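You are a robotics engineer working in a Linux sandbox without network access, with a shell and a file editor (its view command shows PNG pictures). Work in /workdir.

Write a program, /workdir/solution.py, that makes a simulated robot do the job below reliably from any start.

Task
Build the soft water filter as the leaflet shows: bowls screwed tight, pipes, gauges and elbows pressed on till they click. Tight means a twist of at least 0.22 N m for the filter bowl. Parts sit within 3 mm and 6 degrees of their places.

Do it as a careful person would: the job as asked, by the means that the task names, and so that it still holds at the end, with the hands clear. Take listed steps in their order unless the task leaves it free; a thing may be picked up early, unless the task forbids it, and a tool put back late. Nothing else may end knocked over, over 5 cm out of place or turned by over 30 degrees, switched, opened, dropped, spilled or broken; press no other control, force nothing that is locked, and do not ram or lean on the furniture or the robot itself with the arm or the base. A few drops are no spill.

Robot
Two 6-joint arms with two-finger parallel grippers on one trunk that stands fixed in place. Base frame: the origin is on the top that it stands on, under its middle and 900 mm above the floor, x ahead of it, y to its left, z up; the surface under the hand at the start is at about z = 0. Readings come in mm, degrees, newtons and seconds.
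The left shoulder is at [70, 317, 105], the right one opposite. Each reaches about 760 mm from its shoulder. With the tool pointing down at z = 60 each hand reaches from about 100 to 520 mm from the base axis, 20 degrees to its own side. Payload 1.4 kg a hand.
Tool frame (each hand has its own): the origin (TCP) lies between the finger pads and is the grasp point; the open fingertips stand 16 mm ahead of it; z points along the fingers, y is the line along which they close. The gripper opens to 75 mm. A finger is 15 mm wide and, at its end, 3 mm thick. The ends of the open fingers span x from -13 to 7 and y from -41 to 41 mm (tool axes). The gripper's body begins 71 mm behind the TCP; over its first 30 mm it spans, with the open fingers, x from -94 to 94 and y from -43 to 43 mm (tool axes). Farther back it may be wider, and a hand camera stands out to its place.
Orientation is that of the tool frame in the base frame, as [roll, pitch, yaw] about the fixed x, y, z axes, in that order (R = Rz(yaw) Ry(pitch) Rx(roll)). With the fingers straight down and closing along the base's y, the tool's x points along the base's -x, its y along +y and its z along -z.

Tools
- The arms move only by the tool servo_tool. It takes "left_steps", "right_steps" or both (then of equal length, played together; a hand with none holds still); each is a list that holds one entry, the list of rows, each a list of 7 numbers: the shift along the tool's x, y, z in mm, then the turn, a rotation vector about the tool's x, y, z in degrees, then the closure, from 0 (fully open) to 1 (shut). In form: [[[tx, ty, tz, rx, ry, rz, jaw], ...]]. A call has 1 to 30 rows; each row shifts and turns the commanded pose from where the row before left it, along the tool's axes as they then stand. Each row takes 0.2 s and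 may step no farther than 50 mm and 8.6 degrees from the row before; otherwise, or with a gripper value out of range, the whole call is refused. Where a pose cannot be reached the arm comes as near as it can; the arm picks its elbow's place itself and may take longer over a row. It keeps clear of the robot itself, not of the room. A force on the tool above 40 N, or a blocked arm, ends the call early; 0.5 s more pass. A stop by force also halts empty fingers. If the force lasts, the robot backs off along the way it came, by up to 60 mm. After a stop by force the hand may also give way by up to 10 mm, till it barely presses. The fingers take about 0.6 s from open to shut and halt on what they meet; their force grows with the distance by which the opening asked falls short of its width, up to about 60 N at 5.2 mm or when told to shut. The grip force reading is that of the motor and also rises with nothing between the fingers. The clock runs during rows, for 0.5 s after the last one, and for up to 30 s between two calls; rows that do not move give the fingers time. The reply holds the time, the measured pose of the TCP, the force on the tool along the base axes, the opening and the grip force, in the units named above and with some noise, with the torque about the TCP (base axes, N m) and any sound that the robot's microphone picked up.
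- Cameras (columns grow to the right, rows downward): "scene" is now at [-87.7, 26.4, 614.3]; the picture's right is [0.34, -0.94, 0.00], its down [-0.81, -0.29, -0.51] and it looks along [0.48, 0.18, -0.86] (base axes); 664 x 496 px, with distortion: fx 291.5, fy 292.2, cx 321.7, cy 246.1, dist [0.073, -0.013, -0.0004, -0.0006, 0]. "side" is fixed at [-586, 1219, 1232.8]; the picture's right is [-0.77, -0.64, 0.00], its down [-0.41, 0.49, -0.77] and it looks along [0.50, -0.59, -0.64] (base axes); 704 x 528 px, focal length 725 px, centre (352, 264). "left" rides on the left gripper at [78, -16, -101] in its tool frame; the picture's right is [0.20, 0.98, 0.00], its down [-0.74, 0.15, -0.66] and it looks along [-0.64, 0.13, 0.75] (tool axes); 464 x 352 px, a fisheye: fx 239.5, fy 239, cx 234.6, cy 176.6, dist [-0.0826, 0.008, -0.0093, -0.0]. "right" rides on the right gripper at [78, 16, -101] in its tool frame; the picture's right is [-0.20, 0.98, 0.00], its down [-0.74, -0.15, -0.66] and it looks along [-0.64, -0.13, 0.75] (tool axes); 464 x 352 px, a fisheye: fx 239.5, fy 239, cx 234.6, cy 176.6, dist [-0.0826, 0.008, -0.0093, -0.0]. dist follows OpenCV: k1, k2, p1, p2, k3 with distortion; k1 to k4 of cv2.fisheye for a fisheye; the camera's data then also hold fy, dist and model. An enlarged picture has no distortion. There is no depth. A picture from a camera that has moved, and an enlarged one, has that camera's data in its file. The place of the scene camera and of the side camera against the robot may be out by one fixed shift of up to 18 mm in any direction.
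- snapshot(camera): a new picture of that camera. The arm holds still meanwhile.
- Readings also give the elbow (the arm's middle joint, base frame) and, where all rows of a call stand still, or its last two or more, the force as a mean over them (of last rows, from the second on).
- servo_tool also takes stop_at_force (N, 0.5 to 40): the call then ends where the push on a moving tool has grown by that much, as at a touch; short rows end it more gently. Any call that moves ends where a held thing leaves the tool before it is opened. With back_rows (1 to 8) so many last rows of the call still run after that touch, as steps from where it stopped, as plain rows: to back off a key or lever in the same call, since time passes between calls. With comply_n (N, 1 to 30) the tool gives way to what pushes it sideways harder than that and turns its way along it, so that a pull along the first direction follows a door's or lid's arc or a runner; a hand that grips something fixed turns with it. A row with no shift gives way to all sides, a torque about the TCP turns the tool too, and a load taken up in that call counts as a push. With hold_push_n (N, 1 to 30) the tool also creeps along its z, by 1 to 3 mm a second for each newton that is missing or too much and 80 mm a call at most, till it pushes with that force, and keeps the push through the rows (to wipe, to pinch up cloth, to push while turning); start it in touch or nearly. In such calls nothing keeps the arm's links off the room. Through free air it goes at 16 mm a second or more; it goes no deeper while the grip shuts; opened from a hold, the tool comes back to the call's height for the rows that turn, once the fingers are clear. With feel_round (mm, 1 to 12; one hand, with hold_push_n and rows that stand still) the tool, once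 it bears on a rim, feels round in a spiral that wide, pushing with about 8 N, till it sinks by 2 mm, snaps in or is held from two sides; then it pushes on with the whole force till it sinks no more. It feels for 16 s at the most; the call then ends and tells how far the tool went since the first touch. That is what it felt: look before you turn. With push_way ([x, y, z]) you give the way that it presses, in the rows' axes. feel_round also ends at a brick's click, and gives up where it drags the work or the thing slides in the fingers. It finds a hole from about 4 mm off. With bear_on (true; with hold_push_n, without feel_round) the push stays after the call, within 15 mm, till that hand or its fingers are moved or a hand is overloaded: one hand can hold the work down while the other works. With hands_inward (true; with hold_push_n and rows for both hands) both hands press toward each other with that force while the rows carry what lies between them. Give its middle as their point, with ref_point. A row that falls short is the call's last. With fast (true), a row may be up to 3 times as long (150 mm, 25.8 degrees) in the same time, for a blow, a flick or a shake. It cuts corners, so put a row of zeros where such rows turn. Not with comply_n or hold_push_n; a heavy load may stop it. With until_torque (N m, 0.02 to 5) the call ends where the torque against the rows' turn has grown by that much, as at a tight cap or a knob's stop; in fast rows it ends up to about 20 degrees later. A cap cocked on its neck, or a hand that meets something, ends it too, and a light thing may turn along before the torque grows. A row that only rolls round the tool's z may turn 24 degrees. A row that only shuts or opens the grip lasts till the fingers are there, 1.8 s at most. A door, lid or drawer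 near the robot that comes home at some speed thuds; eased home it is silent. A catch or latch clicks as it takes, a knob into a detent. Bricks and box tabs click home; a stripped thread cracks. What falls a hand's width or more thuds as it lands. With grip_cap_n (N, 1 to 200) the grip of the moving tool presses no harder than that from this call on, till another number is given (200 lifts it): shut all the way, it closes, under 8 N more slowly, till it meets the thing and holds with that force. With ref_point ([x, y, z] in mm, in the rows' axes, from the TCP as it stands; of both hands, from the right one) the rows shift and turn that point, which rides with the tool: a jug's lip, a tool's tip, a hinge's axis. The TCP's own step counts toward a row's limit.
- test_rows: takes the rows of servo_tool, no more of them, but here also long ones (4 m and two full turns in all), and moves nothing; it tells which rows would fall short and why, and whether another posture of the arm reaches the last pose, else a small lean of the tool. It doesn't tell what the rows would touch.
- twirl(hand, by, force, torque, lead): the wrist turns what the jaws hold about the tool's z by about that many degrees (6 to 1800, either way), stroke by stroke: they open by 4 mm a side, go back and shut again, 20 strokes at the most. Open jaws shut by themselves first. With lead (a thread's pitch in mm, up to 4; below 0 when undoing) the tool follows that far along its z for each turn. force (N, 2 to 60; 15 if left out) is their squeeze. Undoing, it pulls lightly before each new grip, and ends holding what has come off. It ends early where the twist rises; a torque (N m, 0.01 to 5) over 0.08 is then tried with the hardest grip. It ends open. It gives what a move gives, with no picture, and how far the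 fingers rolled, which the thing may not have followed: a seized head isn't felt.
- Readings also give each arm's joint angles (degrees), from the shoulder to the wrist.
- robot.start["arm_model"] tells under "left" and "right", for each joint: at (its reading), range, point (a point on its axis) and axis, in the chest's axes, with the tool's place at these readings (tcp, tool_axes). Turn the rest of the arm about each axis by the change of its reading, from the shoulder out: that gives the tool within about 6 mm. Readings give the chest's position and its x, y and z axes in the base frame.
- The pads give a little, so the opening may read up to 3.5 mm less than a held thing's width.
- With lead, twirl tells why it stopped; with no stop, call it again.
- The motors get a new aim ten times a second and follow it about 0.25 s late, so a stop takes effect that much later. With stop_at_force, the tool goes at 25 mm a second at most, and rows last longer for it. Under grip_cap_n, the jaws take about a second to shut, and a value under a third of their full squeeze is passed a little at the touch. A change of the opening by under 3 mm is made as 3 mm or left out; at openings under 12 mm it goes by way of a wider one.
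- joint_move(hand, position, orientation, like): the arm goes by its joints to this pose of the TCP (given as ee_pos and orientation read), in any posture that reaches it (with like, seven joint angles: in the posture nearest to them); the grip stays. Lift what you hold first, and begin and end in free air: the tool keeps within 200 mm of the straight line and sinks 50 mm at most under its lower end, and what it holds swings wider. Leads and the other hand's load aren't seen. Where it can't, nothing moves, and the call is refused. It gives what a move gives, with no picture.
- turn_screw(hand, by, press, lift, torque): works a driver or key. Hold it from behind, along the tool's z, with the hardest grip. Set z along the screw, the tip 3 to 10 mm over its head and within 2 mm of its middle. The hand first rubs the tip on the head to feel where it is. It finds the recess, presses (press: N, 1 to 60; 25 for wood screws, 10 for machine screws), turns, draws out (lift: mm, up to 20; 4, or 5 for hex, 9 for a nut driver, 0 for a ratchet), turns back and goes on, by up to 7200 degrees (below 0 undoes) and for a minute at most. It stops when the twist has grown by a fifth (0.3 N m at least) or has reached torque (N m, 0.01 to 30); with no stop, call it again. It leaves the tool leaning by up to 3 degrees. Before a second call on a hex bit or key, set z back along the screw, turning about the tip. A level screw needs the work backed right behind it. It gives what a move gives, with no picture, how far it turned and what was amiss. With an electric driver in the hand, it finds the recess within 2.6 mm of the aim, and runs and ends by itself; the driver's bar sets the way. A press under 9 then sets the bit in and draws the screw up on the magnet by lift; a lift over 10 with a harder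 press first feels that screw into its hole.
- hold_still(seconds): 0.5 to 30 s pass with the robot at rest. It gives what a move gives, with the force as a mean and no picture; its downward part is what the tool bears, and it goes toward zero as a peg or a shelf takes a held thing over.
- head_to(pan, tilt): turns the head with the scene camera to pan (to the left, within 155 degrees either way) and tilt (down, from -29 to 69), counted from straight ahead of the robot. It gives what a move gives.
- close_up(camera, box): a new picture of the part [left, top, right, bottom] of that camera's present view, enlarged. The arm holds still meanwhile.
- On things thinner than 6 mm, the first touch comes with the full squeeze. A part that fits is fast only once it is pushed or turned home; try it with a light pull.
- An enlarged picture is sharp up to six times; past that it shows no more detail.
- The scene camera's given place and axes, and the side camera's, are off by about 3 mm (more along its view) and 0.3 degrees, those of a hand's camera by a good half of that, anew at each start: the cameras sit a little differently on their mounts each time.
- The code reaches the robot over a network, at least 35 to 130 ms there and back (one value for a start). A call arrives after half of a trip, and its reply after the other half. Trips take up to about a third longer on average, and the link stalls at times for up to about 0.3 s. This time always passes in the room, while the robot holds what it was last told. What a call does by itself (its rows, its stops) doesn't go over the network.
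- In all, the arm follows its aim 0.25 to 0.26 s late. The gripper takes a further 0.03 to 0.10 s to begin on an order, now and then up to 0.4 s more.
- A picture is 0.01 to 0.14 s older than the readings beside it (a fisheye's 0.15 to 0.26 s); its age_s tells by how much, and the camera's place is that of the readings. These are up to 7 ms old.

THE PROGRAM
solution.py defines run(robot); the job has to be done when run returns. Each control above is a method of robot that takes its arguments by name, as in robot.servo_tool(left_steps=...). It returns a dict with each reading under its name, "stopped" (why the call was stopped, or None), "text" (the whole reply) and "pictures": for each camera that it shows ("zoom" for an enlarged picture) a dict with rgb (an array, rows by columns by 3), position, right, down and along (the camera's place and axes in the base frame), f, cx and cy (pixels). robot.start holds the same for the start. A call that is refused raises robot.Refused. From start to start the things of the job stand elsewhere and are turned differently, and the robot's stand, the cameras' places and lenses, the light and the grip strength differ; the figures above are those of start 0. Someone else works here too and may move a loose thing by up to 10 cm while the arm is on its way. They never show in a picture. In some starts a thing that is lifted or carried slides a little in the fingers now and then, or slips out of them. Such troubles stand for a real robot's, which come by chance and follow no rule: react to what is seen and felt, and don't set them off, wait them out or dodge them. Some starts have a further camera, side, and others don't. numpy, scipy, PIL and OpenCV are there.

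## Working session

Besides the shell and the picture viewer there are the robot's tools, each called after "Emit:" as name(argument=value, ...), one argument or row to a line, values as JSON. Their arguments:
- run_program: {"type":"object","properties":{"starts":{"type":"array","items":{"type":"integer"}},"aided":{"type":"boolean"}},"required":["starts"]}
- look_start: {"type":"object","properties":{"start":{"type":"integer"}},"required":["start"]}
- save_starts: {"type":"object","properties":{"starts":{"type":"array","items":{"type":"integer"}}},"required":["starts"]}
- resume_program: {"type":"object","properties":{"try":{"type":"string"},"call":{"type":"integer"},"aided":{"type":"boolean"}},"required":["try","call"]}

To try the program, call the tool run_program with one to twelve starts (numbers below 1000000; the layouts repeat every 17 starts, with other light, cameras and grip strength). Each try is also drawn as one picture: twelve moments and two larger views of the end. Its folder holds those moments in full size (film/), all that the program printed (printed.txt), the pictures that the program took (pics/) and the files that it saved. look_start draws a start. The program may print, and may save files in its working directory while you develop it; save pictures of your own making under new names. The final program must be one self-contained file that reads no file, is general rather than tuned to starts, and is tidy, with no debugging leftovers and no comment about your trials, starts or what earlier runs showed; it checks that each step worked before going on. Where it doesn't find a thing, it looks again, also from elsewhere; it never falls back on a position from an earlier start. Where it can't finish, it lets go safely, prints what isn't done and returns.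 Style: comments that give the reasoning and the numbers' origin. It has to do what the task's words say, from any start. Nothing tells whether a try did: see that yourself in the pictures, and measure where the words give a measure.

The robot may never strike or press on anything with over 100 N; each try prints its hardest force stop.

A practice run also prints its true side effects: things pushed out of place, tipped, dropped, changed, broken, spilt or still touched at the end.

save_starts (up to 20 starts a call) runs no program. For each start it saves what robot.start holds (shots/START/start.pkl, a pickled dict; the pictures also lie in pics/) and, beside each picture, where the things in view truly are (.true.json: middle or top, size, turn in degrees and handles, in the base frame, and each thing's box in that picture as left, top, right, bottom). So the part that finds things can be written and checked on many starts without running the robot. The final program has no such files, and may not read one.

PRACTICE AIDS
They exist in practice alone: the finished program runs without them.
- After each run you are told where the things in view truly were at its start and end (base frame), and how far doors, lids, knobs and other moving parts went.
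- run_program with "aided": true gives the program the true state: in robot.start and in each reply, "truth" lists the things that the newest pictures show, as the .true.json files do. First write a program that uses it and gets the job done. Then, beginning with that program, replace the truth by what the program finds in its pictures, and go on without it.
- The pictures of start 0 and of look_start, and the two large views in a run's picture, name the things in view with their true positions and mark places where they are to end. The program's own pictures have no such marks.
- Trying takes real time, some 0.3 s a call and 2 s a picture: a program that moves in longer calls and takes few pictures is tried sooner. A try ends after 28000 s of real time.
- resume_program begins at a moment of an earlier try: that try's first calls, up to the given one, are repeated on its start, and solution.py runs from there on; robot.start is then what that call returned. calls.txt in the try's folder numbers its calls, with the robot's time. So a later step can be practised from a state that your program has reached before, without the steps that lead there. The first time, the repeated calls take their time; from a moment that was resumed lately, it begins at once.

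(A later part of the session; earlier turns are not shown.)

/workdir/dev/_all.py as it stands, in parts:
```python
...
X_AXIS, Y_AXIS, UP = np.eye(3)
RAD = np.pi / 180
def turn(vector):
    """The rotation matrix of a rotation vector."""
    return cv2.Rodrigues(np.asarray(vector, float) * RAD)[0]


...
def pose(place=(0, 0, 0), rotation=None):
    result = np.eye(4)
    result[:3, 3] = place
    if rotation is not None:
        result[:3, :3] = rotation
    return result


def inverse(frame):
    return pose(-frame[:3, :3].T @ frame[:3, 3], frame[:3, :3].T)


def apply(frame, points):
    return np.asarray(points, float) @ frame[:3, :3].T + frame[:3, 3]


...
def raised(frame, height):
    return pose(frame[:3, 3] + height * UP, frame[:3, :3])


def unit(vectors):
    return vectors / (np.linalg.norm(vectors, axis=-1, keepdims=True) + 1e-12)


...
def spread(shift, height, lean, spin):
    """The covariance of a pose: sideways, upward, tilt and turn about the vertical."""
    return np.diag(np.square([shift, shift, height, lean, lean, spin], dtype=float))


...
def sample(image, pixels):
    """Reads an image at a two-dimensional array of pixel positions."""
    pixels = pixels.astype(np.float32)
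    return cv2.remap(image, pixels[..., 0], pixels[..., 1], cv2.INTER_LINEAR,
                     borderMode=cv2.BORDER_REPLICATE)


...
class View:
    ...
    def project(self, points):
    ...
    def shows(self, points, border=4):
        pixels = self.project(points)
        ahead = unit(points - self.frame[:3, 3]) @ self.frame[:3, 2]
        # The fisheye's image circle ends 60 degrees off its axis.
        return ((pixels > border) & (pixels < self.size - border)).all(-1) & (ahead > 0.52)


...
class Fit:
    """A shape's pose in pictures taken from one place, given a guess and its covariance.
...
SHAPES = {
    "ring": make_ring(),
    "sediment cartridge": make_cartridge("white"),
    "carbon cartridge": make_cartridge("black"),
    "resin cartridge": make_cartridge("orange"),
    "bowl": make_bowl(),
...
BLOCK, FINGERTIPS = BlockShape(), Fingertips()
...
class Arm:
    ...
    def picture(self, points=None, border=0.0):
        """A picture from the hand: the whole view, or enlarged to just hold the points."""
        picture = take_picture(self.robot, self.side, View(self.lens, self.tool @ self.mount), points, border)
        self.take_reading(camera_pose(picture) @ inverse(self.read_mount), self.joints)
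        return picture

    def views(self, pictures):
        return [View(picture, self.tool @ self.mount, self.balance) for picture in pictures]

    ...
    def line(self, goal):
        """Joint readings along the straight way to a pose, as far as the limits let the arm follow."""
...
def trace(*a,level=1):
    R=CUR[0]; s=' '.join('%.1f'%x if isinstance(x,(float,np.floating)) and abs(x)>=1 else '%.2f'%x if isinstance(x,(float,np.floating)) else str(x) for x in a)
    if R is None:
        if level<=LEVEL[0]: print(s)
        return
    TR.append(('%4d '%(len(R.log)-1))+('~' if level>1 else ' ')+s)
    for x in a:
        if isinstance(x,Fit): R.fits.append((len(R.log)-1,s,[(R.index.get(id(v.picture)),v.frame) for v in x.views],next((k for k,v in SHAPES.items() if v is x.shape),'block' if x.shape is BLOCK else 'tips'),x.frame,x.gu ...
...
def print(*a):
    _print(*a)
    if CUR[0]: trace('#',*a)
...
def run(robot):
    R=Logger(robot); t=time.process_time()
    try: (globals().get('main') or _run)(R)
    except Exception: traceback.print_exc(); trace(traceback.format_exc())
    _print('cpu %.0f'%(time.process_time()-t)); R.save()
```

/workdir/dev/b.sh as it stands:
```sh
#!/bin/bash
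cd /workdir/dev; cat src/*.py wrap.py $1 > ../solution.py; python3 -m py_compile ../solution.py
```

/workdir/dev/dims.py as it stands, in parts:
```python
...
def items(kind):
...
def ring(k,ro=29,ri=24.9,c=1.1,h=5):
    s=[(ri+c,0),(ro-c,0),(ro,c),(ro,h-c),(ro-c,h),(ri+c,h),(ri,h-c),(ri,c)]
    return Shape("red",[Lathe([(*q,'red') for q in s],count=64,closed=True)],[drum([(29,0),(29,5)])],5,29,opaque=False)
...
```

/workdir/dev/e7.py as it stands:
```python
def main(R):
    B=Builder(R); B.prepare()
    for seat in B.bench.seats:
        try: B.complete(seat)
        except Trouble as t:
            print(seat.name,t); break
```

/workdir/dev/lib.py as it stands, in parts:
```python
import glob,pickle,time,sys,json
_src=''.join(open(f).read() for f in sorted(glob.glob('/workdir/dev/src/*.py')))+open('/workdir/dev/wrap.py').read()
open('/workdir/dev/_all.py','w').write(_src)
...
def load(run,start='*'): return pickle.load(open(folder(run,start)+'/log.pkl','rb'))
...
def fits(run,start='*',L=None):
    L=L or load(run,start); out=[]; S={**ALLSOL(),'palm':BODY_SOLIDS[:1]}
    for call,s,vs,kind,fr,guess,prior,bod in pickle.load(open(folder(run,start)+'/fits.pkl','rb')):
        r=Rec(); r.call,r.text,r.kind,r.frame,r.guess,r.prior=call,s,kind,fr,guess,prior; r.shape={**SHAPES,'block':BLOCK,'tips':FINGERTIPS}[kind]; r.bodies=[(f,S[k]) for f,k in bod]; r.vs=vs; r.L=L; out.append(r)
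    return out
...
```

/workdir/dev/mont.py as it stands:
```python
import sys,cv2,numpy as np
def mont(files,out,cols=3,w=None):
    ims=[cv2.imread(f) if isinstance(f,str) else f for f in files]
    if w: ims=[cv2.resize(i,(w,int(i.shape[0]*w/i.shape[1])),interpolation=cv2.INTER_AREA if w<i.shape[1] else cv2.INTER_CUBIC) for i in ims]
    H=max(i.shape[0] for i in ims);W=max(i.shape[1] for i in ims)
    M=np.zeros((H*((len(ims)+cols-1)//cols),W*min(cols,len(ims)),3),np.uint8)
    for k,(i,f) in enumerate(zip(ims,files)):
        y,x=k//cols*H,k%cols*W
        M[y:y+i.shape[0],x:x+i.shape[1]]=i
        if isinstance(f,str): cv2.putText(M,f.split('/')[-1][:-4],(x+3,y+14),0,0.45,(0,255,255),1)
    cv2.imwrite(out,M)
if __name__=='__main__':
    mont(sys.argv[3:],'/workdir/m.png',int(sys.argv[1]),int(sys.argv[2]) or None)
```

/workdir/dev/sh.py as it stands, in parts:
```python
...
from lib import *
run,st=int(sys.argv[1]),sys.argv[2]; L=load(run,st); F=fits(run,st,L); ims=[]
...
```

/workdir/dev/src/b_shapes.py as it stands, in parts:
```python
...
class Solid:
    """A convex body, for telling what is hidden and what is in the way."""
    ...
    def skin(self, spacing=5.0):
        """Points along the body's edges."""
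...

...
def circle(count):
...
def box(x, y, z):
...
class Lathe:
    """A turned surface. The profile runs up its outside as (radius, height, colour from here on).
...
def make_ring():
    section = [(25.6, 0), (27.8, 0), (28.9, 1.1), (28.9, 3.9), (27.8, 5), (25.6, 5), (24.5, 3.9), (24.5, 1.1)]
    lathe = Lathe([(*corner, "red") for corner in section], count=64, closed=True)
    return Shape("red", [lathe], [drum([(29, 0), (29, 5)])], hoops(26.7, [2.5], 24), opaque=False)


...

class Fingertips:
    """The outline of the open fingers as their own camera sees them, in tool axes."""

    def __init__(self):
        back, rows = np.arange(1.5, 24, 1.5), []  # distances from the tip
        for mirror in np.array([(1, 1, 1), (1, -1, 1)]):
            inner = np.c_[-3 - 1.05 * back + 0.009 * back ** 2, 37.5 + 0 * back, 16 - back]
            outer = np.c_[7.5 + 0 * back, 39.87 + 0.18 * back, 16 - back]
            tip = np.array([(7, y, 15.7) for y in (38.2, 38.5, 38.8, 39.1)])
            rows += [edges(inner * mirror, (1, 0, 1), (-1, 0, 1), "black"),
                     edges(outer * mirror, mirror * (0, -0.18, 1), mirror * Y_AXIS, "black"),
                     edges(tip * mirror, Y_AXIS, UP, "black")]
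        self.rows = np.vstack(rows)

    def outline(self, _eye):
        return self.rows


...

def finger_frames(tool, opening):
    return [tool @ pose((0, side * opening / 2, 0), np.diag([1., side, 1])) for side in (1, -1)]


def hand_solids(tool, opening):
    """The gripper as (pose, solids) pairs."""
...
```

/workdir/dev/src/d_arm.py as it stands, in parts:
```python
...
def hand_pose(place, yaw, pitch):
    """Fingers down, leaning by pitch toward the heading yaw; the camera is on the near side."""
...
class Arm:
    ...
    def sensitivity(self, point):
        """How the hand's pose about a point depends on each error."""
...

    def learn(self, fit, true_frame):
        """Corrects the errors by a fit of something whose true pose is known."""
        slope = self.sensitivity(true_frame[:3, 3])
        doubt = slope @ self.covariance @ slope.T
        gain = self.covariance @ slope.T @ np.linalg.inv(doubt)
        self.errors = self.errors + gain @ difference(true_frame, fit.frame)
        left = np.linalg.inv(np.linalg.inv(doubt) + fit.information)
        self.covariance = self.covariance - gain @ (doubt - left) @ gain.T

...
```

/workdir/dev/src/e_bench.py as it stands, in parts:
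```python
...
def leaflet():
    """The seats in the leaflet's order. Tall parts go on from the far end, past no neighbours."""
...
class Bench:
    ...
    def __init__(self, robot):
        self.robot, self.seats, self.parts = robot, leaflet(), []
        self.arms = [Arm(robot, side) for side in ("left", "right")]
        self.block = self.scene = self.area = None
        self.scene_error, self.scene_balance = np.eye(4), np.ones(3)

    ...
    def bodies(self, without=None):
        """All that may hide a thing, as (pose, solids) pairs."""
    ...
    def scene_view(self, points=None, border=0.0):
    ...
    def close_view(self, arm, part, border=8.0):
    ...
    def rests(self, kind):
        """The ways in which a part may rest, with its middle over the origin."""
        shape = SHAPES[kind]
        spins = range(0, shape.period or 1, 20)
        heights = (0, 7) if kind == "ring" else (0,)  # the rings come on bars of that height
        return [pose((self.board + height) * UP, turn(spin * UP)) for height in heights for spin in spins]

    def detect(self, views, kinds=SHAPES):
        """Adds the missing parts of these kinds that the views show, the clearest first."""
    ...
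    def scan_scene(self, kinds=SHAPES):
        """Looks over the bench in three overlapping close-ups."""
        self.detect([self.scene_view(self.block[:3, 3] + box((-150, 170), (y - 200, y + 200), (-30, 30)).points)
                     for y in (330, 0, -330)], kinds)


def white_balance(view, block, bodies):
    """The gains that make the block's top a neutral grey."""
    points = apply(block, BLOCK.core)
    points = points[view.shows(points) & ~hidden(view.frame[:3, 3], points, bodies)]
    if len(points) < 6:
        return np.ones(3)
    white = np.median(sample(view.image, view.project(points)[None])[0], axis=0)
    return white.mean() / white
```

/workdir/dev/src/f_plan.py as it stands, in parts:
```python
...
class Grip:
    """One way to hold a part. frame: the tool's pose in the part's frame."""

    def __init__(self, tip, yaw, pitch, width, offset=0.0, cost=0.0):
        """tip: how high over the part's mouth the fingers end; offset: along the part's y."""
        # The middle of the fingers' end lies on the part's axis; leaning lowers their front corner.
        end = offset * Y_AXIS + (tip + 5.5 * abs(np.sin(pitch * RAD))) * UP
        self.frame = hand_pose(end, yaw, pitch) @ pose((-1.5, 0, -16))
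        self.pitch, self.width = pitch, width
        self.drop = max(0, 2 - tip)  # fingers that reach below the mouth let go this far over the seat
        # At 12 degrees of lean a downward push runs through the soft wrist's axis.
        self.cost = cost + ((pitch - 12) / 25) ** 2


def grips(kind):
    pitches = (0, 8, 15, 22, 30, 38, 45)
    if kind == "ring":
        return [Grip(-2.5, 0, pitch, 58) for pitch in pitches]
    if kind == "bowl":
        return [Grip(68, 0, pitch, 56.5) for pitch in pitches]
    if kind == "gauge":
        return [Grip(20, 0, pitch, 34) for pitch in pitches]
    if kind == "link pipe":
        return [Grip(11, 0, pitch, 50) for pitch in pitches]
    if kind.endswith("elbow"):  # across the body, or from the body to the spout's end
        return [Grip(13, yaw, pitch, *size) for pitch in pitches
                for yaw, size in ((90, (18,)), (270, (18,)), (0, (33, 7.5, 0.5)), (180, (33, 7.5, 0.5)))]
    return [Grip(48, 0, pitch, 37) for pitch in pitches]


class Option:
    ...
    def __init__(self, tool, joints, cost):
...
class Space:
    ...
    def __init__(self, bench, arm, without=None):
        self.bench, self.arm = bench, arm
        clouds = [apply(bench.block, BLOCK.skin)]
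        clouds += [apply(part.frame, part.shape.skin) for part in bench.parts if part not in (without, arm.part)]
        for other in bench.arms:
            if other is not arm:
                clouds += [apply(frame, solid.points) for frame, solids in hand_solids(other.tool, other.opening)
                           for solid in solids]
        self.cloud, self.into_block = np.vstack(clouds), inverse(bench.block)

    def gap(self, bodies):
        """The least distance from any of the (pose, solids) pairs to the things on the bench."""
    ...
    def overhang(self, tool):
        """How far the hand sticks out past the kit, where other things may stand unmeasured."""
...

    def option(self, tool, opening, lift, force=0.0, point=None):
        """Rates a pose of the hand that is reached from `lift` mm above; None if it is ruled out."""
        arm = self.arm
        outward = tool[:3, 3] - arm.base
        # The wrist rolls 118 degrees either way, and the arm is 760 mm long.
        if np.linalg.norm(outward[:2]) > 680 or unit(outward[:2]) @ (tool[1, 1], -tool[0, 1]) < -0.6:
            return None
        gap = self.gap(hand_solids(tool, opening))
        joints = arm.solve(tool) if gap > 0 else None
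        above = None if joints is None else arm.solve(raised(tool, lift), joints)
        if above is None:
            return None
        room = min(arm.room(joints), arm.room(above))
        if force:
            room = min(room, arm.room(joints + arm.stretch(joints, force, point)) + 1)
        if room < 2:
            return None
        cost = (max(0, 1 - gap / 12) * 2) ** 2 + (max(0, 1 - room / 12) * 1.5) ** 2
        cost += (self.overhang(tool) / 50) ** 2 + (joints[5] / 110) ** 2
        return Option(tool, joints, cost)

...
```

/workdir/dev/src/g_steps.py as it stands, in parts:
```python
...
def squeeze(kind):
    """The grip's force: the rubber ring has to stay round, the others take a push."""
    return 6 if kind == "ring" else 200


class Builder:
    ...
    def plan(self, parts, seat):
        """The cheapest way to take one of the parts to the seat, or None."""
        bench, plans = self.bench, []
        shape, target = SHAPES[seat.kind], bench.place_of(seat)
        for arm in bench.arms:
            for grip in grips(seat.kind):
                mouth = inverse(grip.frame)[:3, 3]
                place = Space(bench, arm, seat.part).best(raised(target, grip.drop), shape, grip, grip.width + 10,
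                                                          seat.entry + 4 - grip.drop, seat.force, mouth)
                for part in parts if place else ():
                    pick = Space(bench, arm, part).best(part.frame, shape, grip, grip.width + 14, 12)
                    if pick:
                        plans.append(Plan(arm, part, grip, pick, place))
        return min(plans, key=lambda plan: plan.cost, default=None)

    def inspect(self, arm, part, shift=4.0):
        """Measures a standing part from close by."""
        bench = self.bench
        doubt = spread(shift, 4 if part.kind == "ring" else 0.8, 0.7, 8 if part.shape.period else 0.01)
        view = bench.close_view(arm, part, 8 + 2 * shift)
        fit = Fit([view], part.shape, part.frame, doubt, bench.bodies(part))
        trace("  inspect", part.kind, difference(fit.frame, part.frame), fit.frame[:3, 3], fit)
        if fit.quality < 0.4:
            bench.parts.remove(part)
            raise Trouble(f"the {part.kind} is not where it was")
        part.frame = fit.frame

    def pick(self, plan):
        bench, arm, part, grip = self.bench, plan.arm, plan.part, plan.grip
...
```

```bash
cd /workdir/dev && python3 sh.py 10 3 51p 52 54 57 58p && python3 - <<'E'
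from lib import *
L=load(10,3)
for i in (55,56,58): print(i,L[i][0],{k:v for k,v in L[i][1].items() if 'steps' not in k},L[i][2]['text'][:900]); print()
E
```

```text
55 servo_tool {} clock: 124.9
left_ee_pos: [332.3, -238.7, 42.7]
left_orientation: [-177.8, 39.9, 107.1]
left_force: [0.4, -0.5, -0.1]
left_mean force: [0.86, -1.07, 0.21]
left_wrist_torque: [0.01, 0.01, 0.0]
left_width: 75.0
left_grasp_force: 0.0
left_joint angles: [61.2, 54.3, 0.0, 50.2, 36.5, 80.3, -9.1]
left_elbow: [173.1, 95.0, 259.1]
right_ee_pos: [245.7, -433.4, 199.7]
right_orientation: [-179.2, 9.8, 144.3]
right_force: [-0.5, 0.9, 0.0]
right_mean force: [-0.08, 0.51, -0.36]
right_wrist_torque: [-0.02, 0.01, 0.0]
right_width: 75.0
right_grasp_force: 0.1
right_joint angles: [-35.2, -6.4, 0.0, 92.4, 84.1, 90.9, 0.5]
right_elbow: [52.0, -295.0, 367.2]
left joints allow a turn about the tool's z of: [110.0, -130.0]
chest position: [-0.0, 0.1, 104.9]
chest axes: [[1.0, 0.0, 0.0], [0.0, 1.0, 0.0], [0.0, 0.0, 1.0]]
head pan, tilt: [14.6, 53.6]

56 servo_tool {'grip_cap_n': 6} clock: 127.8
left_ee_pos: [329.6, -239.8, 41.5]
left_orientation: [-176.9, 40.0, 107.1]
left_force: [-1.8, 0.7, 2.4]
left_mean force: [-0.87, 0.43, 1.13]
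left_wrist_torque: [0.05, -0.13, 0.07]
left_width: 55.0
left_grasp_force: 4.8
left_joint angles: [61.2, 54.3, 0.0, 50.6, 36.2, 79.4, -9.1]
left_elbow: [173.1, 95.0, 259.1]
right_ee_pos: [245.8, -433.5, 199.8]
right_orientation: [-179.2, 9.9, 144.3]
right_force: [0.6, 0.0, -0.2]
right_mean force: [-0.3, 0.5, -0.44]
right_wrist_torque: [0.01, 0.04, -0.01]
right_width: 75.0
right_grasp_force: 0.1
right_joint angles: [-35.2, -6.4, 0.0, 92.4, 84.1, 90.9, 0.5]
right_elbow: [52.0, -295.0, 367.2]
left joints allow a turn about the tool's z of: [110.0, -130.0]
chest position: [-0.0, 0.1, 104.9]
chest axes: [[1.0, 0.0, 0.0], [0.0, 1.0, 0.0], [0.0, 0.0, 1.0]]
head pan, tilt: [14.6, 53.6]

58 servo_tool {} clock: 129.9
left_ee_pos: [328.4, -240.8, 62.6]
left_orientation: [-176.8, 40.2, 107.0]
left_force: [2.4, -3.4, 0.9]
left_mean force: [-1.88, 3.33, -0.89]
left_wrist_torque: [0.04, 0.01, 0.0]
left_width: 33.8
left_grasp_force: 0.0
left_joint angles: [61.3, 54.4, 0.0, 45.6, 40.9, 79.3, -9.0]
left_elbow: [173.0, 94.1, 258.9]
right_ee_pos: [245.8, -433.4, 199.8]
right_orientation: [-179.2, 9.8, 144.3]
right_force: [-0.8, 0.0, -0.4]
right_mean force: [-0.57, 0.65, -0.12]
right_wrist_torque: [0.01, -0.02, -0.01]
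right_width: 75.0
right_grasp_force: 0.1
right_joint angles: [-35.1, -6.4, 0.0, 92.4, 84.1, 90.9, 0.5]
right_elbow: [52.0, -295.0, 367.2]
left joints allow a turn about the tool's z of: [110.0, -130.0]
chest position: [-0.0, 0.1, 104.9]
chest axes: [[1.0, 0.0, 0.0], [0.0, 1.0, 0.0], [0.0, 0.0, 1.0]]
head pan, tilt: [14.6, 53.6]
stopped in row 4 (left hand): the held thing left the too
```

View /workdir/m.png

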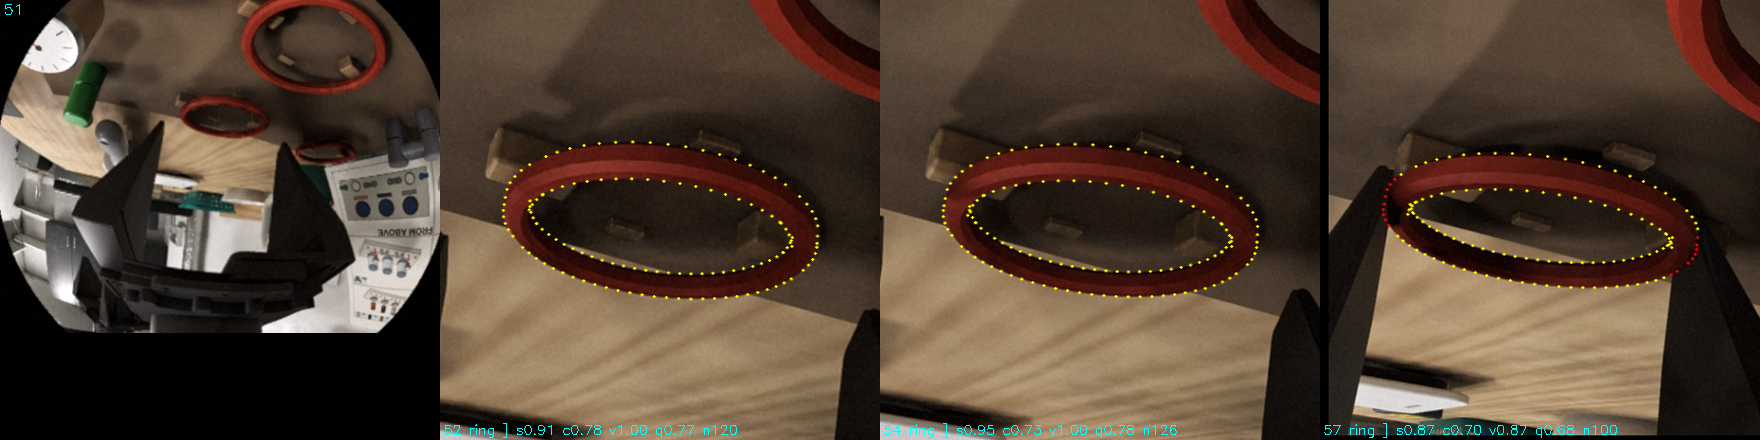

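```bash
cd /workdir/dev && cat > t12.py <<'E'
from lib import *
L=load(10,3); F=fits(10,3,L)
ims=[]
def ortho(view,c,z,half=50,s=4):
    g=np.stack(np.meshgrid(np.arange(half,-half,-1/s),np.arange(half,-half,-1/s),[0],indexing='ij'),-1)[:,:,0]+(c[0],c[1],z)
    im=sample(view.picture['rgb'].astype(np.float32),view.project(g)); im=(255*(im/im.max())**.6).astype(np.uint8)[...,::-1].copy()
    for k in range(-40,41,10):
        cv2.line(im,((half+k)*s,0),((half+k)*s,8),(0,255,255)); cv2.line(im,(0,(half+k)*s),(8,(half+k)*s),(0,255,255))
    return im
for f in F:
    if f.kind=='ring' and f.call in(9,52) and 's0.0' not in f.text: print(f.call,f.text)
f=[f for f in F if f.call==52][0]
for dz in (0,-7): ims.append(ortho(f.views[0],f.frame[:3,3],f.frame[2,3]+dz))
b=[f for f in F if f.call==51][0]; v=b.views[0]
g=Fit([v],SHAPES['ring'],pose(f.frame[:3,3]+(0,85,0)),spread(4,3,1,1)); print(g,g.frame[:3,3])
for dz in (0,-7): ims.append(ortho(v,g.frame[:3,3],g.frame[2,3]+dz))
mont(ims,'/workdir/m.png',4)
E
python3 t12.py
```

```text
9   try ring [ 440.8 -235.1   10.2] s0.70 c0.99 v1.00 q0.69 n92
9   try ring [ 336.  -232.4   15.8] s0.78 c0.99 v1.00 q0.78 n103
9   try ring [ 339.5 -149.3   10. ] s0.66 c0.98 v1.00 q0.65 n87
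52   inspect ring [-3.  -4.1  5.2 -1.   0.4 -0. ] [ 333.  -236.5   20.9] s0.91 c0.78 v1.00 q0.77 n120
s0.90 c0.95 v0.91 q0.87 n108 [ 333.  -151.6   19. ]
```

View /workdir/m.png

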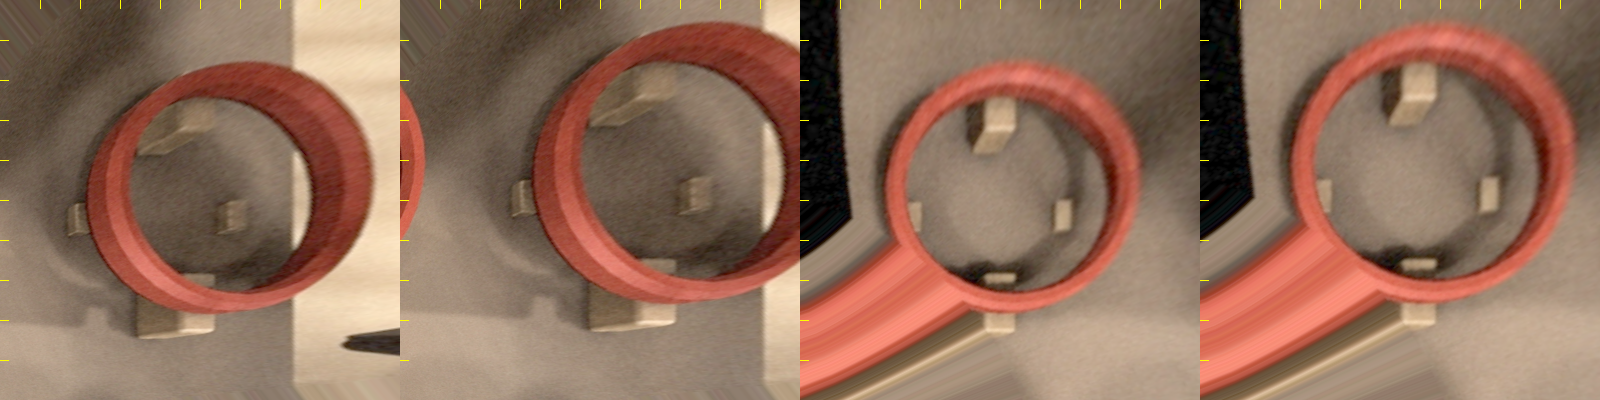

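```bash
cd /workdir && python3 - <<'E'
def sub(p,*pairs):
    p='dev/src/'+p; s=open(p).read()
    for a,b in zip(pairs[::2],pairs[1::2]):
        assert s.count(a)==1,(p,a,s.count(a)); s=s.replace(a,b)
    open(p,'w').write(s)
sub('b_shapes.py','''class Fingertips:''','''# A ring comes on a rack of two short bars, which stick out from under it.
RACK_HEIGHT = 7
RACK = np.vstack([box((side * 19, side * 33), (-4, 4), (0, RACK_HEIGHT)).skin(3) for side in (1, -1)])


class Fingertips:''')
sub('d_arm.py','''    def learn(self, fit, true_frame):
        """Corrects the errors by a fit of something whose true pose is known."""
        slope = self.sensitivity(true_frame[:3, 3])
        doubt = slope @ self.covariance @ slope.T
''','''    def learn(self, fit, true_frame, leeway=0.0):
        """Corrects the errors by a fit of something whose pose is known to within a covariance."""
        slope = self.sensitivity(true_frame[:3, 3])
        doubt = slope @ self.covariance @ slope.T + leeway
''')
sub('e_bench.py','''self.robot, self.seats, self.parts = robot, leaflet(), []''','''self.robot, self.seats, self.parts, self.racks = robot, leaflet(), [], []''',
'''(0, 7) if kind == "ring" else (0,)  # the rings come on bars of that height''','''(0, RACK_HEIGHT) if kind == "ring" else (0,)''',
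'''        self.detect([self.scene_view(self.block[:3, 3] + box((-150, 170), (y - 200, y + 200), (-30, 30)).points)
                     for y in (330, 0, -330)], kinds)
''','''        known = list(self.parts)
        self.detect([self.scene_view(self.block[:3, 3] + box((-150, 170), (y - 200, y + 200), (-30, 30)).points)
                     for y in (330, 0, -330)], kinds)
        for part in self.parts:
            if part.kind == "ring" and part not in known:
                self.find_rack(part)

    def find_rack(self, ring):
        """Tells from a close-up whether a ring lies on a rack, and which way the pale bars run."""
        view = self.scene_view(apply(ring.frame, ring.shape.corners), 12)
        fit = Fit([view], ring.shape, ring.frame, spread(4, 5, 0.7, 0.01), self.bodies(ring))
        height = fit.frame[2, 3] - self.board
        height = RACK_HEIGHT if height > RACK_HEIGHT / 2 else 0
        eye = view.frame[:3, 3]
        ring.frame = pose(eye + (fit.frame[:3, 3] - eye) * (self.board + height - eye[2]) / (fit.frame[2, 3] - eye[2]))
        trace("  rack", fit.frame[:3, 3], ring.frame[:3, 3], fit)
        if height:
            tops = np.array(list(itertools.product((-31.5, -20.5, 20.5, 31.5), (-3, -1, 1, 3), [0])))
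            turned = [ring.frame @ pose(rotation=turn(angle * UP)) for angle in range(0, 180, 3)]
            pale = [sample(view.image, view.project(apply(frame, tops))[None]).min(-1).mean() for frame in turned]
            self.racks.append(raised(turned[np.argmax(pale)], -height))
            trace("     turn", 3 * np.argmax(pale), max(pale), np.median(pale))
''')
sub('f_plan.py','''    def __init__(self, tip, yaw, pitch, width, offset=0.0, cost=0.0):
        """tip: how high over the part's mouth the fingers end; offset: along the part's y."""
        # The middle of the fingers' end lies on the part's axis; leaning lowers their front corner.
        end = offset * Y_AXIS + (tip + 5.5 * abs(np.sin(pitch * RAD))) * UP
        self.frame = hand_pose(end, yaw, pitch) @ pose((-1.5, 0, -16))
''','''    def __init__(self, tip, reach, yaw, pitch, width, offset=0.0, cost=0.0):
        """tip: how high over the part's mouth the fingers end; offset: along the part's y.

        The part's axis passes through the middle of the pads at `reach` over the fingers' end.
        """
        # Leaning makes the front corner, at x = 7 and z = 16, the lowest point of a finger.
        sine, cosine = abs(np.sin(pitch * RAD)), np.cos(pitch * RAD)
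        behind = min(5.5, 1.3 * reach / (sine + cosine))
        pad = 7 - behind, 0, 16 - (reach - behind * sine) / cosine
        self.frame = hand_pose(offset * Y_AXIS + (tip + reach) * UP, yaw, pitch) @ inverse(pose(pad))
''','''Grip(-2.5, 0, pitch, 58) for pitch in pitches]''','''Grip(-5, 7.5, 0, pitch, 58) for pitch in pitches]''',
'Grip(68, 0,','Grip(68, 8, 0,','Grip(20, 0,','Grip(20, 7, 0,','Grip(11, 0,','Grip(11, 8, 0,','Grip(13, yaw,','Grip(13, 8, yaw,','Grip(48, 0,','Grip(48, 8, 0,',
'''        clouds = [apply(bench.block, BLOCK.skin)]
''','''        clouds = [apply(bench.block, BLOCK.skin)] + [apply(rack, RACK) for rack in bench.racks]
''',
'''    def option(self, tool, opening, lift, force=0.0, point=None):''','''    def option(self, tool, openings, lift, force=0.0, point=None):''',
'''        gap = self.gap(hand_solids(tool, opening))
''','''        gap = self.gap(hand_solids(tool, openings[0]) + hand_solids(tool, openings[1])[:2])
''')
sub('g_steps.py','grip.width + 10,\n','(grip.width + 10, grip.width),\n','grip, grip.width + 14, 12)','grip, (grip.width + 14, grip.width), 12)',
'''        doubt = spread(shift, 4 if part.kind == "ring" else 0.8, 0.7, 8 if part.shape.period else 0.01)
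        view = bench.close_view(arm, part, 8 + 2 * shift)
        fit = Fit([view], part.shape, part.frame, doubt, bench.bodies(part))
''','''        leeway = spread(shift, 0.8, 0.5, 8 if part.shape.period else 0.01)
        view = bench.close_view(arm, part, 8 + 2 * shift)
        fit = Fit([view], part.shape, part.frame, leeway + arm.doubt(part.frame[:3, 3]), bench.bodies(part))
''','''was")
        part.frame = fit.frame
''','''was")
        seen = inverse(arm.tool) @ fit.frame
        arm.learn(fit, part.frame, leeway)
        part.frame = arm.tool @ seen
''','return 6 if kind == "ring"','return 3 if kind == "ring"')
open('dev/sub.py','w').write('''def sub(p,*pairs):
    p='/workdir/dev/'+('src/' if p[1]=='_' else '')+p; s=open(p).read()
    for a,b in zip(pairs[::2],pairs[1::2]):
        assert s.count(a)==1,(p,a,s.count(a)); s=s.replace(a,b)
    open(p,'w').write(s)
''')
E
cat > dev/tr.sh <<'E'
#!/bin/bash
# tr.sh RUN START [from] [to]
f=$(ls -d /workdir/runs/$(printf %03d $1)_start$2)/trace.txt
grep -v '^ *[0-9]* ~' $f | awk -v a=${3:-0} -v b=${4:-99999} '($1+0>=a && $1+0<=b) || $1+0==0' | cut -c1-200
E
chmod +x dev/tr.sh; dev/b.sh e7.py
```

```text
(no output)
```

Emit:
run_program(
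  starts=[3],
)

```text
start 3: the program ran to its end; ended at 128 s after 57 calls; force stops 0; side effects: none; picture: runs/011_start3/film.png
truly, at the start (base frame, mm): filter block middle [335.0, 180.0, 35.0], turned -90.0 degrees; sealing ring middle [340.0, -155.0, 19.0], turned -90.0 degrees; sediment cartridge middle [350.0, 480.0, 47.0], turned -90.0 degrees; sealing ring middle [340.0, -240.0, 19.0], turned -90.0 degrees; carbon cartridge middle [350.0, 565.0, 47.0], turned -90.0 degrees; sealing ring middle [440.0, -240.0, 19.0], turned -90.0 degrees; resin cartridge middle [350.0, 395.0, 47.0], turned -90.0 degrees; filter bowl middle [445.0, 395.0, 55.0], turned -90.0 degrees; filter bowl middle [445.0, 480.0, 55.0], turned -90.0 degrees; filter bowl middle [445.0, 565.0, 55.0], turned -90.0 degrees; inlet elbow middle [250.0, 558.0, 26.0], turned -90.0 degrees; outlet elbow middle [250.0, -238.0, 26.0], turned -90.0 degrees; pressure gauge middle [250.0, 480.0, 27.0], turned -90.0 degrees; link pipe middle [250.0, 402.0, 25.0], turned -90.0 degrees; pressure gauge middle [250.0, -160.0, 27.0], turned -90.0 degrees; link pipe middle [440.0, -150.0, 25.0], turned -90.0 degrees
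truly, at the end (base frame, mm): filter block middle [335.0, 180.0, 35.0], turned -90.0 degrees; sealing ring middle [340.0, -155.0, 19.0], turned -90.0 degrees; sediment cartridge middle [350.0, 480.0, 47.0], turned -90.0 degrees; sealing ring middle [340.0, -240.0, 19.0], turned -90.0 degrees; carbon cartridge middle [350.0, 565.0, 47.0], turned -90.0 degrees; sealing ring middle [440.0, -240.0, 19.0], turned -90.0 degrees; resin cartridge middle [350.0, 395.0, 47.0], turned -90.0 degrees; filter bowl middle [445.0, 395.0, 55.0], turned -90.0 degrees; filter bowl middle [445.0, 480.0, 55.0], turned -90.0 degrees; filter bowl middle [445.0, 565.0, 55.0], turned -90.0 degrees; inlet elbow middle [250.0, 558.0, 26.0], turned -90.0 degrees; outlet elbow middle [250.0, -238.0, 26.0], turned -90.0 degrees; pressure gauge middle [250.0, 480.0, 27.0], turned -90.0 degrees; link pipe middle [250.0, 402.0, 25.0], turned -90.0 degrees; pressure gauge middle [250.0, -160.0, 27.0], turned -90.0 degrees; link pipe middle [440.0, -150.0, 25.0], turned -90.0 degrees
sediment sealing ring the ring is not where it was
cpu 25
```

```bash
cd /workdir/dev && ./tr.sh 11 3 10 | grep -v ' block \| mount' ; python3 sh.py 11 3 10 11 12 54 55 57
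```

```text
  10    rack [ 336.2 -232.4   15.8] [ 335.7 -232.1   16.5] s0.76 c1.00 v1.00 q0.76 n100
  10       turn 0 35.0 24.5
  11    rack [ 438.9 -233.8   12.5] [ 441.5 -235.     9.5] s0.74 c1.00 v1.00 q0.74 n98
  12    rack [ 338.8 -148.9   11.3] [ 340.1 -149.4    9.5] s0.68 c1.00 v1.00 q0.68 n90
  39    found inlet elbow [243.2 561.4   9.2] 0.82
  50    found bowl [438.8 576.2   9.4] 0.67
  50  SEAT sediment sealing ring left [ 335.7 -232.1   16.5] pitch 45 yaw -15.0 0.14 cost 3.0 2.8
  55    inspect ring [ 0.4 -3.7  5.2 -1.1  0.1  0. ] [ 336.1 -235.8   21.7] s0.79 c0.53 v1.00 q0.53 n104
  57    inspect ring [ 0.1 -2.   0.1  0.3  0.4 -0. ] [ 337.1 -236.2   16.5] s0.92 c0.60 v0.28 q0.37 n34
  57  # sediment sealing ring the ring is not where it was
```

View /workdir/m.png

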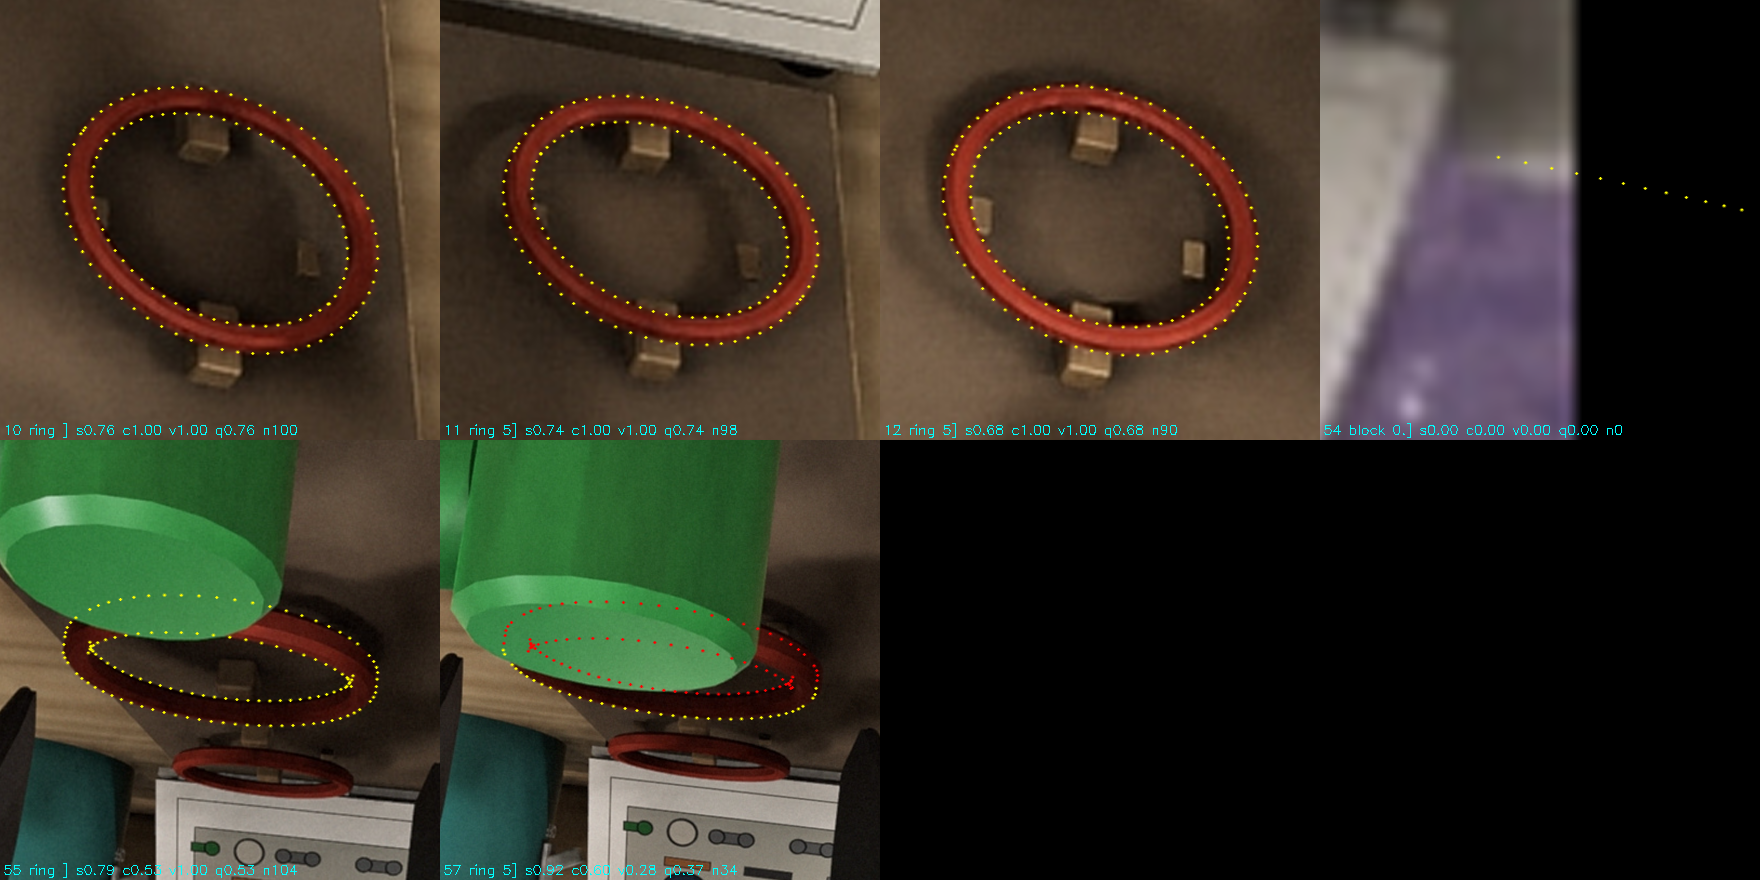

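```bash
cd /workdir/dev && cat > t13.py <<'E'
from lib import *
from scipy.optimize import least_squares
D=[]
for run,calls in ((11,(10,11,12)),(10,(52,54))):
    L=load(run,3); D+=[f for f in fits(run,3,L) if f.call in calls and f.kind=='ring']
for f in D:
    v=f.views[0]; fr=f.frame; eye=v.frame[:3,3]
    # band edges along the image normal of the centre circle
    A=np.arange(0,360,3)*RAD; rad=np.c_[np.cos(A),np.sin(A),0*A]; C=apply(fr,26.7*rad+2.5*UP); T=np.cross(UP,rad)@fr[:3,:3].T
    n=unit(np.cross(T,C-eye)); n*=np.sign((n*(rad@fr[:3,:3].T)).sum(1))[:,None]
    o=np.arange(-4.5,4.51,.05); P=C[:,None]+o[:,None]*n[:,None]
    im=cv2.GaussianBlur(v.picture['rgb'].astype(np.float32),(0,0),.7); c=sample(im,v.project(P)); red=c[...,0]-1.25*c[...,1]
    W=[];M=[]
    for r in red:
        es=[]
        for sl in (slice(90,None),slice(90,None,-1)):
            q=r[sl]; lo=np.median(q[70:]); k=np.argmin(np.gradient(q)[25:70])+25; hi=q[max(0,k-14)]; h=(hi+lo)/2; j=k-14+np.argmax(q[k-14:]<h); es.append(j*.05)
        W.append(sum(es)/2); M.append((es[0]-es[1])/2)
    el=np.degrees(np.arcsin(n[:,2])); W=np.array(W); M=np.array(M)
    print(f.call,fr[:3,3],' '.join('%d:%.2f/%+.2f'%(e+7,np.median(W[(abs(el)>=e)&(abs(el)<e+15)]),np.median(M[(abs(el)>=e)&(abs(el)<e+15)])) for e in range(0,75,15) if ((abs(el)>=e)&(abs(el)<e+15)).sum()>2))
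E
python3 t13.py
```

```text
10 [ 336.2 -232.4   15.8] 7:2.50/-0.01 22:2.61/-0.01 37:2.62/+0.05
11 [ 438.9 -233.8   12.5] 7:2.56/+0.08 22:2.65/+0.10 37:2.67/+0.07
12 [ 338.8 -148.9   11.3] 7:2.50/+0.12 22:2.62/+0.05 37:2.65/+0.10
52 [ 333.  -236.5   20.9] 7:2.35/-0.05 22:2.50/+0.10 37:2.52/+0.06 52:2.60/+0.00 67:2.53/+0.10
54 [ 333.  -236.4   20.8] 7:2.38/-0.04 22:2.48/+0.05 37:2.55/+0.06 52:2.58/-0.02 67:2.55/+0.10
```

```bash
cd /workdir/dev && python3 - <<'E'
from sub import sub
sub('b_shapes.py','''    section = [(25.6, 0), (27.8, 0), (28.9, 1.1), (28.9, 3.9), (27.8, 5), (25.6, 5), (24.5, 3.9), (24.5, 1.1)]
    lathe = Lathe([(*corner, "red") for corner in section], count=64, closed=True)
''','''    section = (26.75, 2.5) + 2.58 * (circle(8) @ turn(22.5 * UP))[:, :2]
    lathe = Lathe([(*corner, "red") for corner in section], count=64, closed=True)
''','''

def finger_frames(''','''# The camera's line of sight to the grasp point, ending short of what is held.
SIGHT = Solid([(78, y, -101) for y in (-16, 16)] + [(x, y, -20) for x in (12, 40) for y in (-22, 22)])


def finger_frames(''')
sub('f_plan.py','''        cost += (self.overhang(tool) / 50) ** 2 + (joints[5] / 110) ** 2
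''','''        cost += (self.overhang(tool) / 50) ** 2 + (joints[5] / 110) ** 2 + 2 * (self.gap([(tool, [SIGHT])]) < 0)
''')
s=open('src/e_bench.py').read(); i=s.index('    def find_rack'); j=s.index('def white_balance')
s=s[:i]+'''    def find_rack(self, ring):
        """Tells from a close-up whether a ring lies on a rack, and which way the pale bars run."""
        view = self.scene_view(apply(ring.frame, ring.shape.corners), 12)
        seen = Fit([view], ring.shape, ring.frame, spread(3, 3, 0.5, 0.01), self.bodies(ring)).frame[:3, 3]
        tops = seen + np.einsum("r,aj->arj", (-31.5, -20.5, 20.5, 31.5), circle(120)[:60])
        pale = np.log(sample(view.image, view.project(tops)).min(-1) + 8)
        # A bar is 8 mm wide: 15 to 21 degrees to either side of it the dark board shows.
        stands_out = sum(np.roll(pale.mean(1), k) - np.roll(pale.mean(1), 6 * np.sign(k) + k) for k in (-1, 1)) / 2
        height = RACK_HEIGHT if stands_out.max() > 0.15 else 0
        ray = seen - view.frame[:3, 3]
        ring.frame = pose(seen + ray * (self.board + height - seen[2]) / ray[2])
        trace("  rack", seen, ring.frame[:3, 3], 3 * stands_out.argmax(), stands_out.max(), np.sort(stands_out)[-12])
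        if height:
            self.racks.append(raised(ring.frame, -height) @ pose(rotation=turn(3 * stands_out.argmax() * UP)))


'''+s[j:]
open('src/e_bench.py','w').write(s)
E
./b.sh e7.py
```

```text
(no output)
```

Emit:
run_program(
  starts=[3],
)

```text
start 3: the program ran to its end; ended at 141 s after 63 calls; force stops 0; side effects: cf board is still touched; cf seal0 is still touched; picture: runs/012_start3/film.png
truly, at the start (base frame, mm): filter block middle [335.0, 180.0, 35.0], turned -90.0 degrees; sealing ring middle [340.0, -155.0, 19.0], turned -90.0 degrees; sediment cartridge middle [350.0, 480.0, 47.0], turned -90.0 degrees; sealing ring middle [340.0, -240.0, 19.0], turned -90.0 degrees; carbon cartridge middle [350.0, 565.0, 47.0], turned -90.0 degrees; sealing ring middle [440.0, -240.0, 19.0], turned -90.0 degrees; resin cartridge middle [350.0, 395.0, 47.0], turned -90.0 degrees; filter bowl middle [445.0, 395.0, 55.0], turned -90.0 degrees; filter bowl middle [445.0, 480.0, 55.0], turned -90.0 degrees; filter bowl middle [445.0, 565.0, 55.0], turned -90.0 degrees; inlet elbow middle [250.0, 558.0, 26.0], turned -90.0 degrees; outlet elbow middle [250.0, -238.0, 26.0], turned -90.0 degrees; pressure gauge middle [250.0, 480.0, 27.0], turned -90.0 degrees; link pipe middle [250.0, 402.0, 25.0], turned -90.0 degrees; pressure gauge middle [250.0, -160.0, 27.0], turned -90.0 degrees; link pipe middle [440.0, -150.0, 25.0], turned -90.0 degrees
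truly, at the end (base frame, mm): filter block middle [335.0, 180.0, 35.0], turned -90.0 degrees; sealing ring middle [344.0, -151.0, 15.0], turned -89.0 degrees; sediment cartridge middle [350.0, 480.0, 47.0], turned -90.0 degrees; sealing ring middle [340.0, -240.0, 19.0], turned -90.0 degrees; carbon cartridge middle [350.0, 565.0, 47.0], turned -90.0 degrees; sealing ring middle [440.0, -240.0, 19.0], turned -90.0 degrees; resin cartridge middle [350.0, 395.0, 47.0], turned -90.0 degrees; filter bowl middle [445.0, 395.0, 55.0], turned -90.0 degrees; filter bowl middle [445.0, 480.0, 55.0], turned -90.0 degrees; filter bowl middle [445.0, 565.0, 55.0], turned -90.0 degrees; inlet elbow middle [250.0, 557.0, 26.0], turned -90.0 degrees; outlet elbow middle [250.0, -238.0, 26.0], turned -90.0 degrees; pressure gauge middle [250.0, 480.0, 27.0], turned -90.0 degrees; link pipe middle [250.0, 402.0, 25.0], turned -90.0 degrees; pressure gauge middle [250.0, -160.0, 27.0], turned -90.0 degrees; link pipe middle [440.0, -150.0, 25.0], turned -90.0 degrees
sediment sealing ring the fingers missed the ring
cpu 28
```

```bash
cd /workdir/dev && ./tr.sh 12 3 10 | grep -v ' mount' | awk '$1>50 || !/ block /' | head -120
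```

```text
  10    rack [ 336.1 -232.2   16.1] [ 335.8 -232.    16.5] 3 0.60 0.13
  11    rack [ 440.4 -234.6   10.8] [ 435.6 -232.2   16.5] 3 0.55 0.12
  12    rack [ 340.  -149.4    9.5] [ 335.3 -147.4   16.5] 0 0.66 0.16
  39    found inlet elbow [243.3 561.3   9.3] 0.82
  50    found bowl [438.4 576.2   9.4] 0.67
  50  SEAT sediment sealing ring left [ 335.3 -147.4   16.5] pitch 22 yaw -60.0 0.14 cost 2.8 2.8
  54    block left [0. 0. 0. 0. 0. 0.] s0.00 c0.00 v0.00 q0.00 n0
  55    inspect ring [-0.6 -2.9  1.8 -0.8 -0.1 -0. ] [ 334.7 -150.4   18.3] s0.98 c0.80 v1.00 q0.84 n125
  57    inspect ring [ 1.4  0.7 -0.1 -0.1 -0.1  0. ] [ 336.8 -148.5   16.3] s0.97 c0.81 v1.00 q0.84 n124
  63    gripped 30.6 1.9
  63  # sediment sealing ring the fingers missed the ring
```

```bash
cd /workdir/dev && python3 sh.py 12 3 55 57 && python3 - <<'E'
from lib import *
L=load(12,3)
for i in range(53,64):
    r=L[i][2]
    if 'left_ee_pos' in r: print(i,L[i][0],len(L[i][1]['left_steps'][0]),r['left_ee_pos'],r['left_orientation'],r['left_force'],r['left_width'],r['left_joint angles'])
E
ls ../runs/012_start3/film | tail -4; python3 mont.py 3 600 ../m.png $(ls ../runs/012_start3/film/* | tail -2) 
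```

```text
53 servo_tool 4 [330.5, -158.6, 56.8] [-177.5, 23.9, 121.3] [-1.2, 1.2, 0.2] 75.0 [58.7, 50.7, 0.0, 48.0, 57.4, 87.5, 0.0]
56 servo_tool 4 [333.0, -159.6, 45.4] [-177.5, 23.8, 122.0] [0.0, -1.1, 1.2] 75.0 [58.5, 51.2, 0.0, 49.8, 55.2, 87.7, 0.5]
58 servo_tool 4 [333.7, -158.5, 35.4] [-177.4, 23.7, 122.0] [1.9, -2.8, 1.3] 75.0 [58.4, 51.0, 0.0, 52.4, 52.9, 87.6, 0.4]
59 servo_tool 3 [332.9, -159.2, 34.9] [-177.4, 23.8, 121.9] [0.1, 0.5, -1.1] 75.0 [58.5, 51.0, 0.0, 52.4, 52.8, 87.6, 0.4]
60 servo_tool 3 [335.6, -161.3, 38.3] [-177.4, 24.5, 122.0] [-1.2, 1.9, 0.0] 75.0 [58.4, 51.1, 0.0, 51.7, 52.7, 87.6, 0.4]
61 servo_tool 3 [334.5, -162.8, 35.0] [-177.4, 24.7, 121.9] [1.4, -0.1, 1.7] 75.0 [58.5, 51.0, 0.0, 52.5, 51.7, 87.6, 0.4]
62 servo_tool 3 [335.2, -158.9, 36.4] [-177.7, 24.0, 122.0] [-0.5, 0.7, -0.1] 75.0 [58.4, 51.0, 0.0, 52.2, 52.7, 87.9, 0.3]
63 servo_tool 4 [338.7, -157.7, 36.9] [-178.6, 24.2, 122.0] [-0.2, 0.3, 1.9] 30.6 [58.2, 51.0, 0.0, 52.2, 52.6, 88.7, 0.3]
08_99s.png
09_123s.png
10_131s.png
11_141s.png
```

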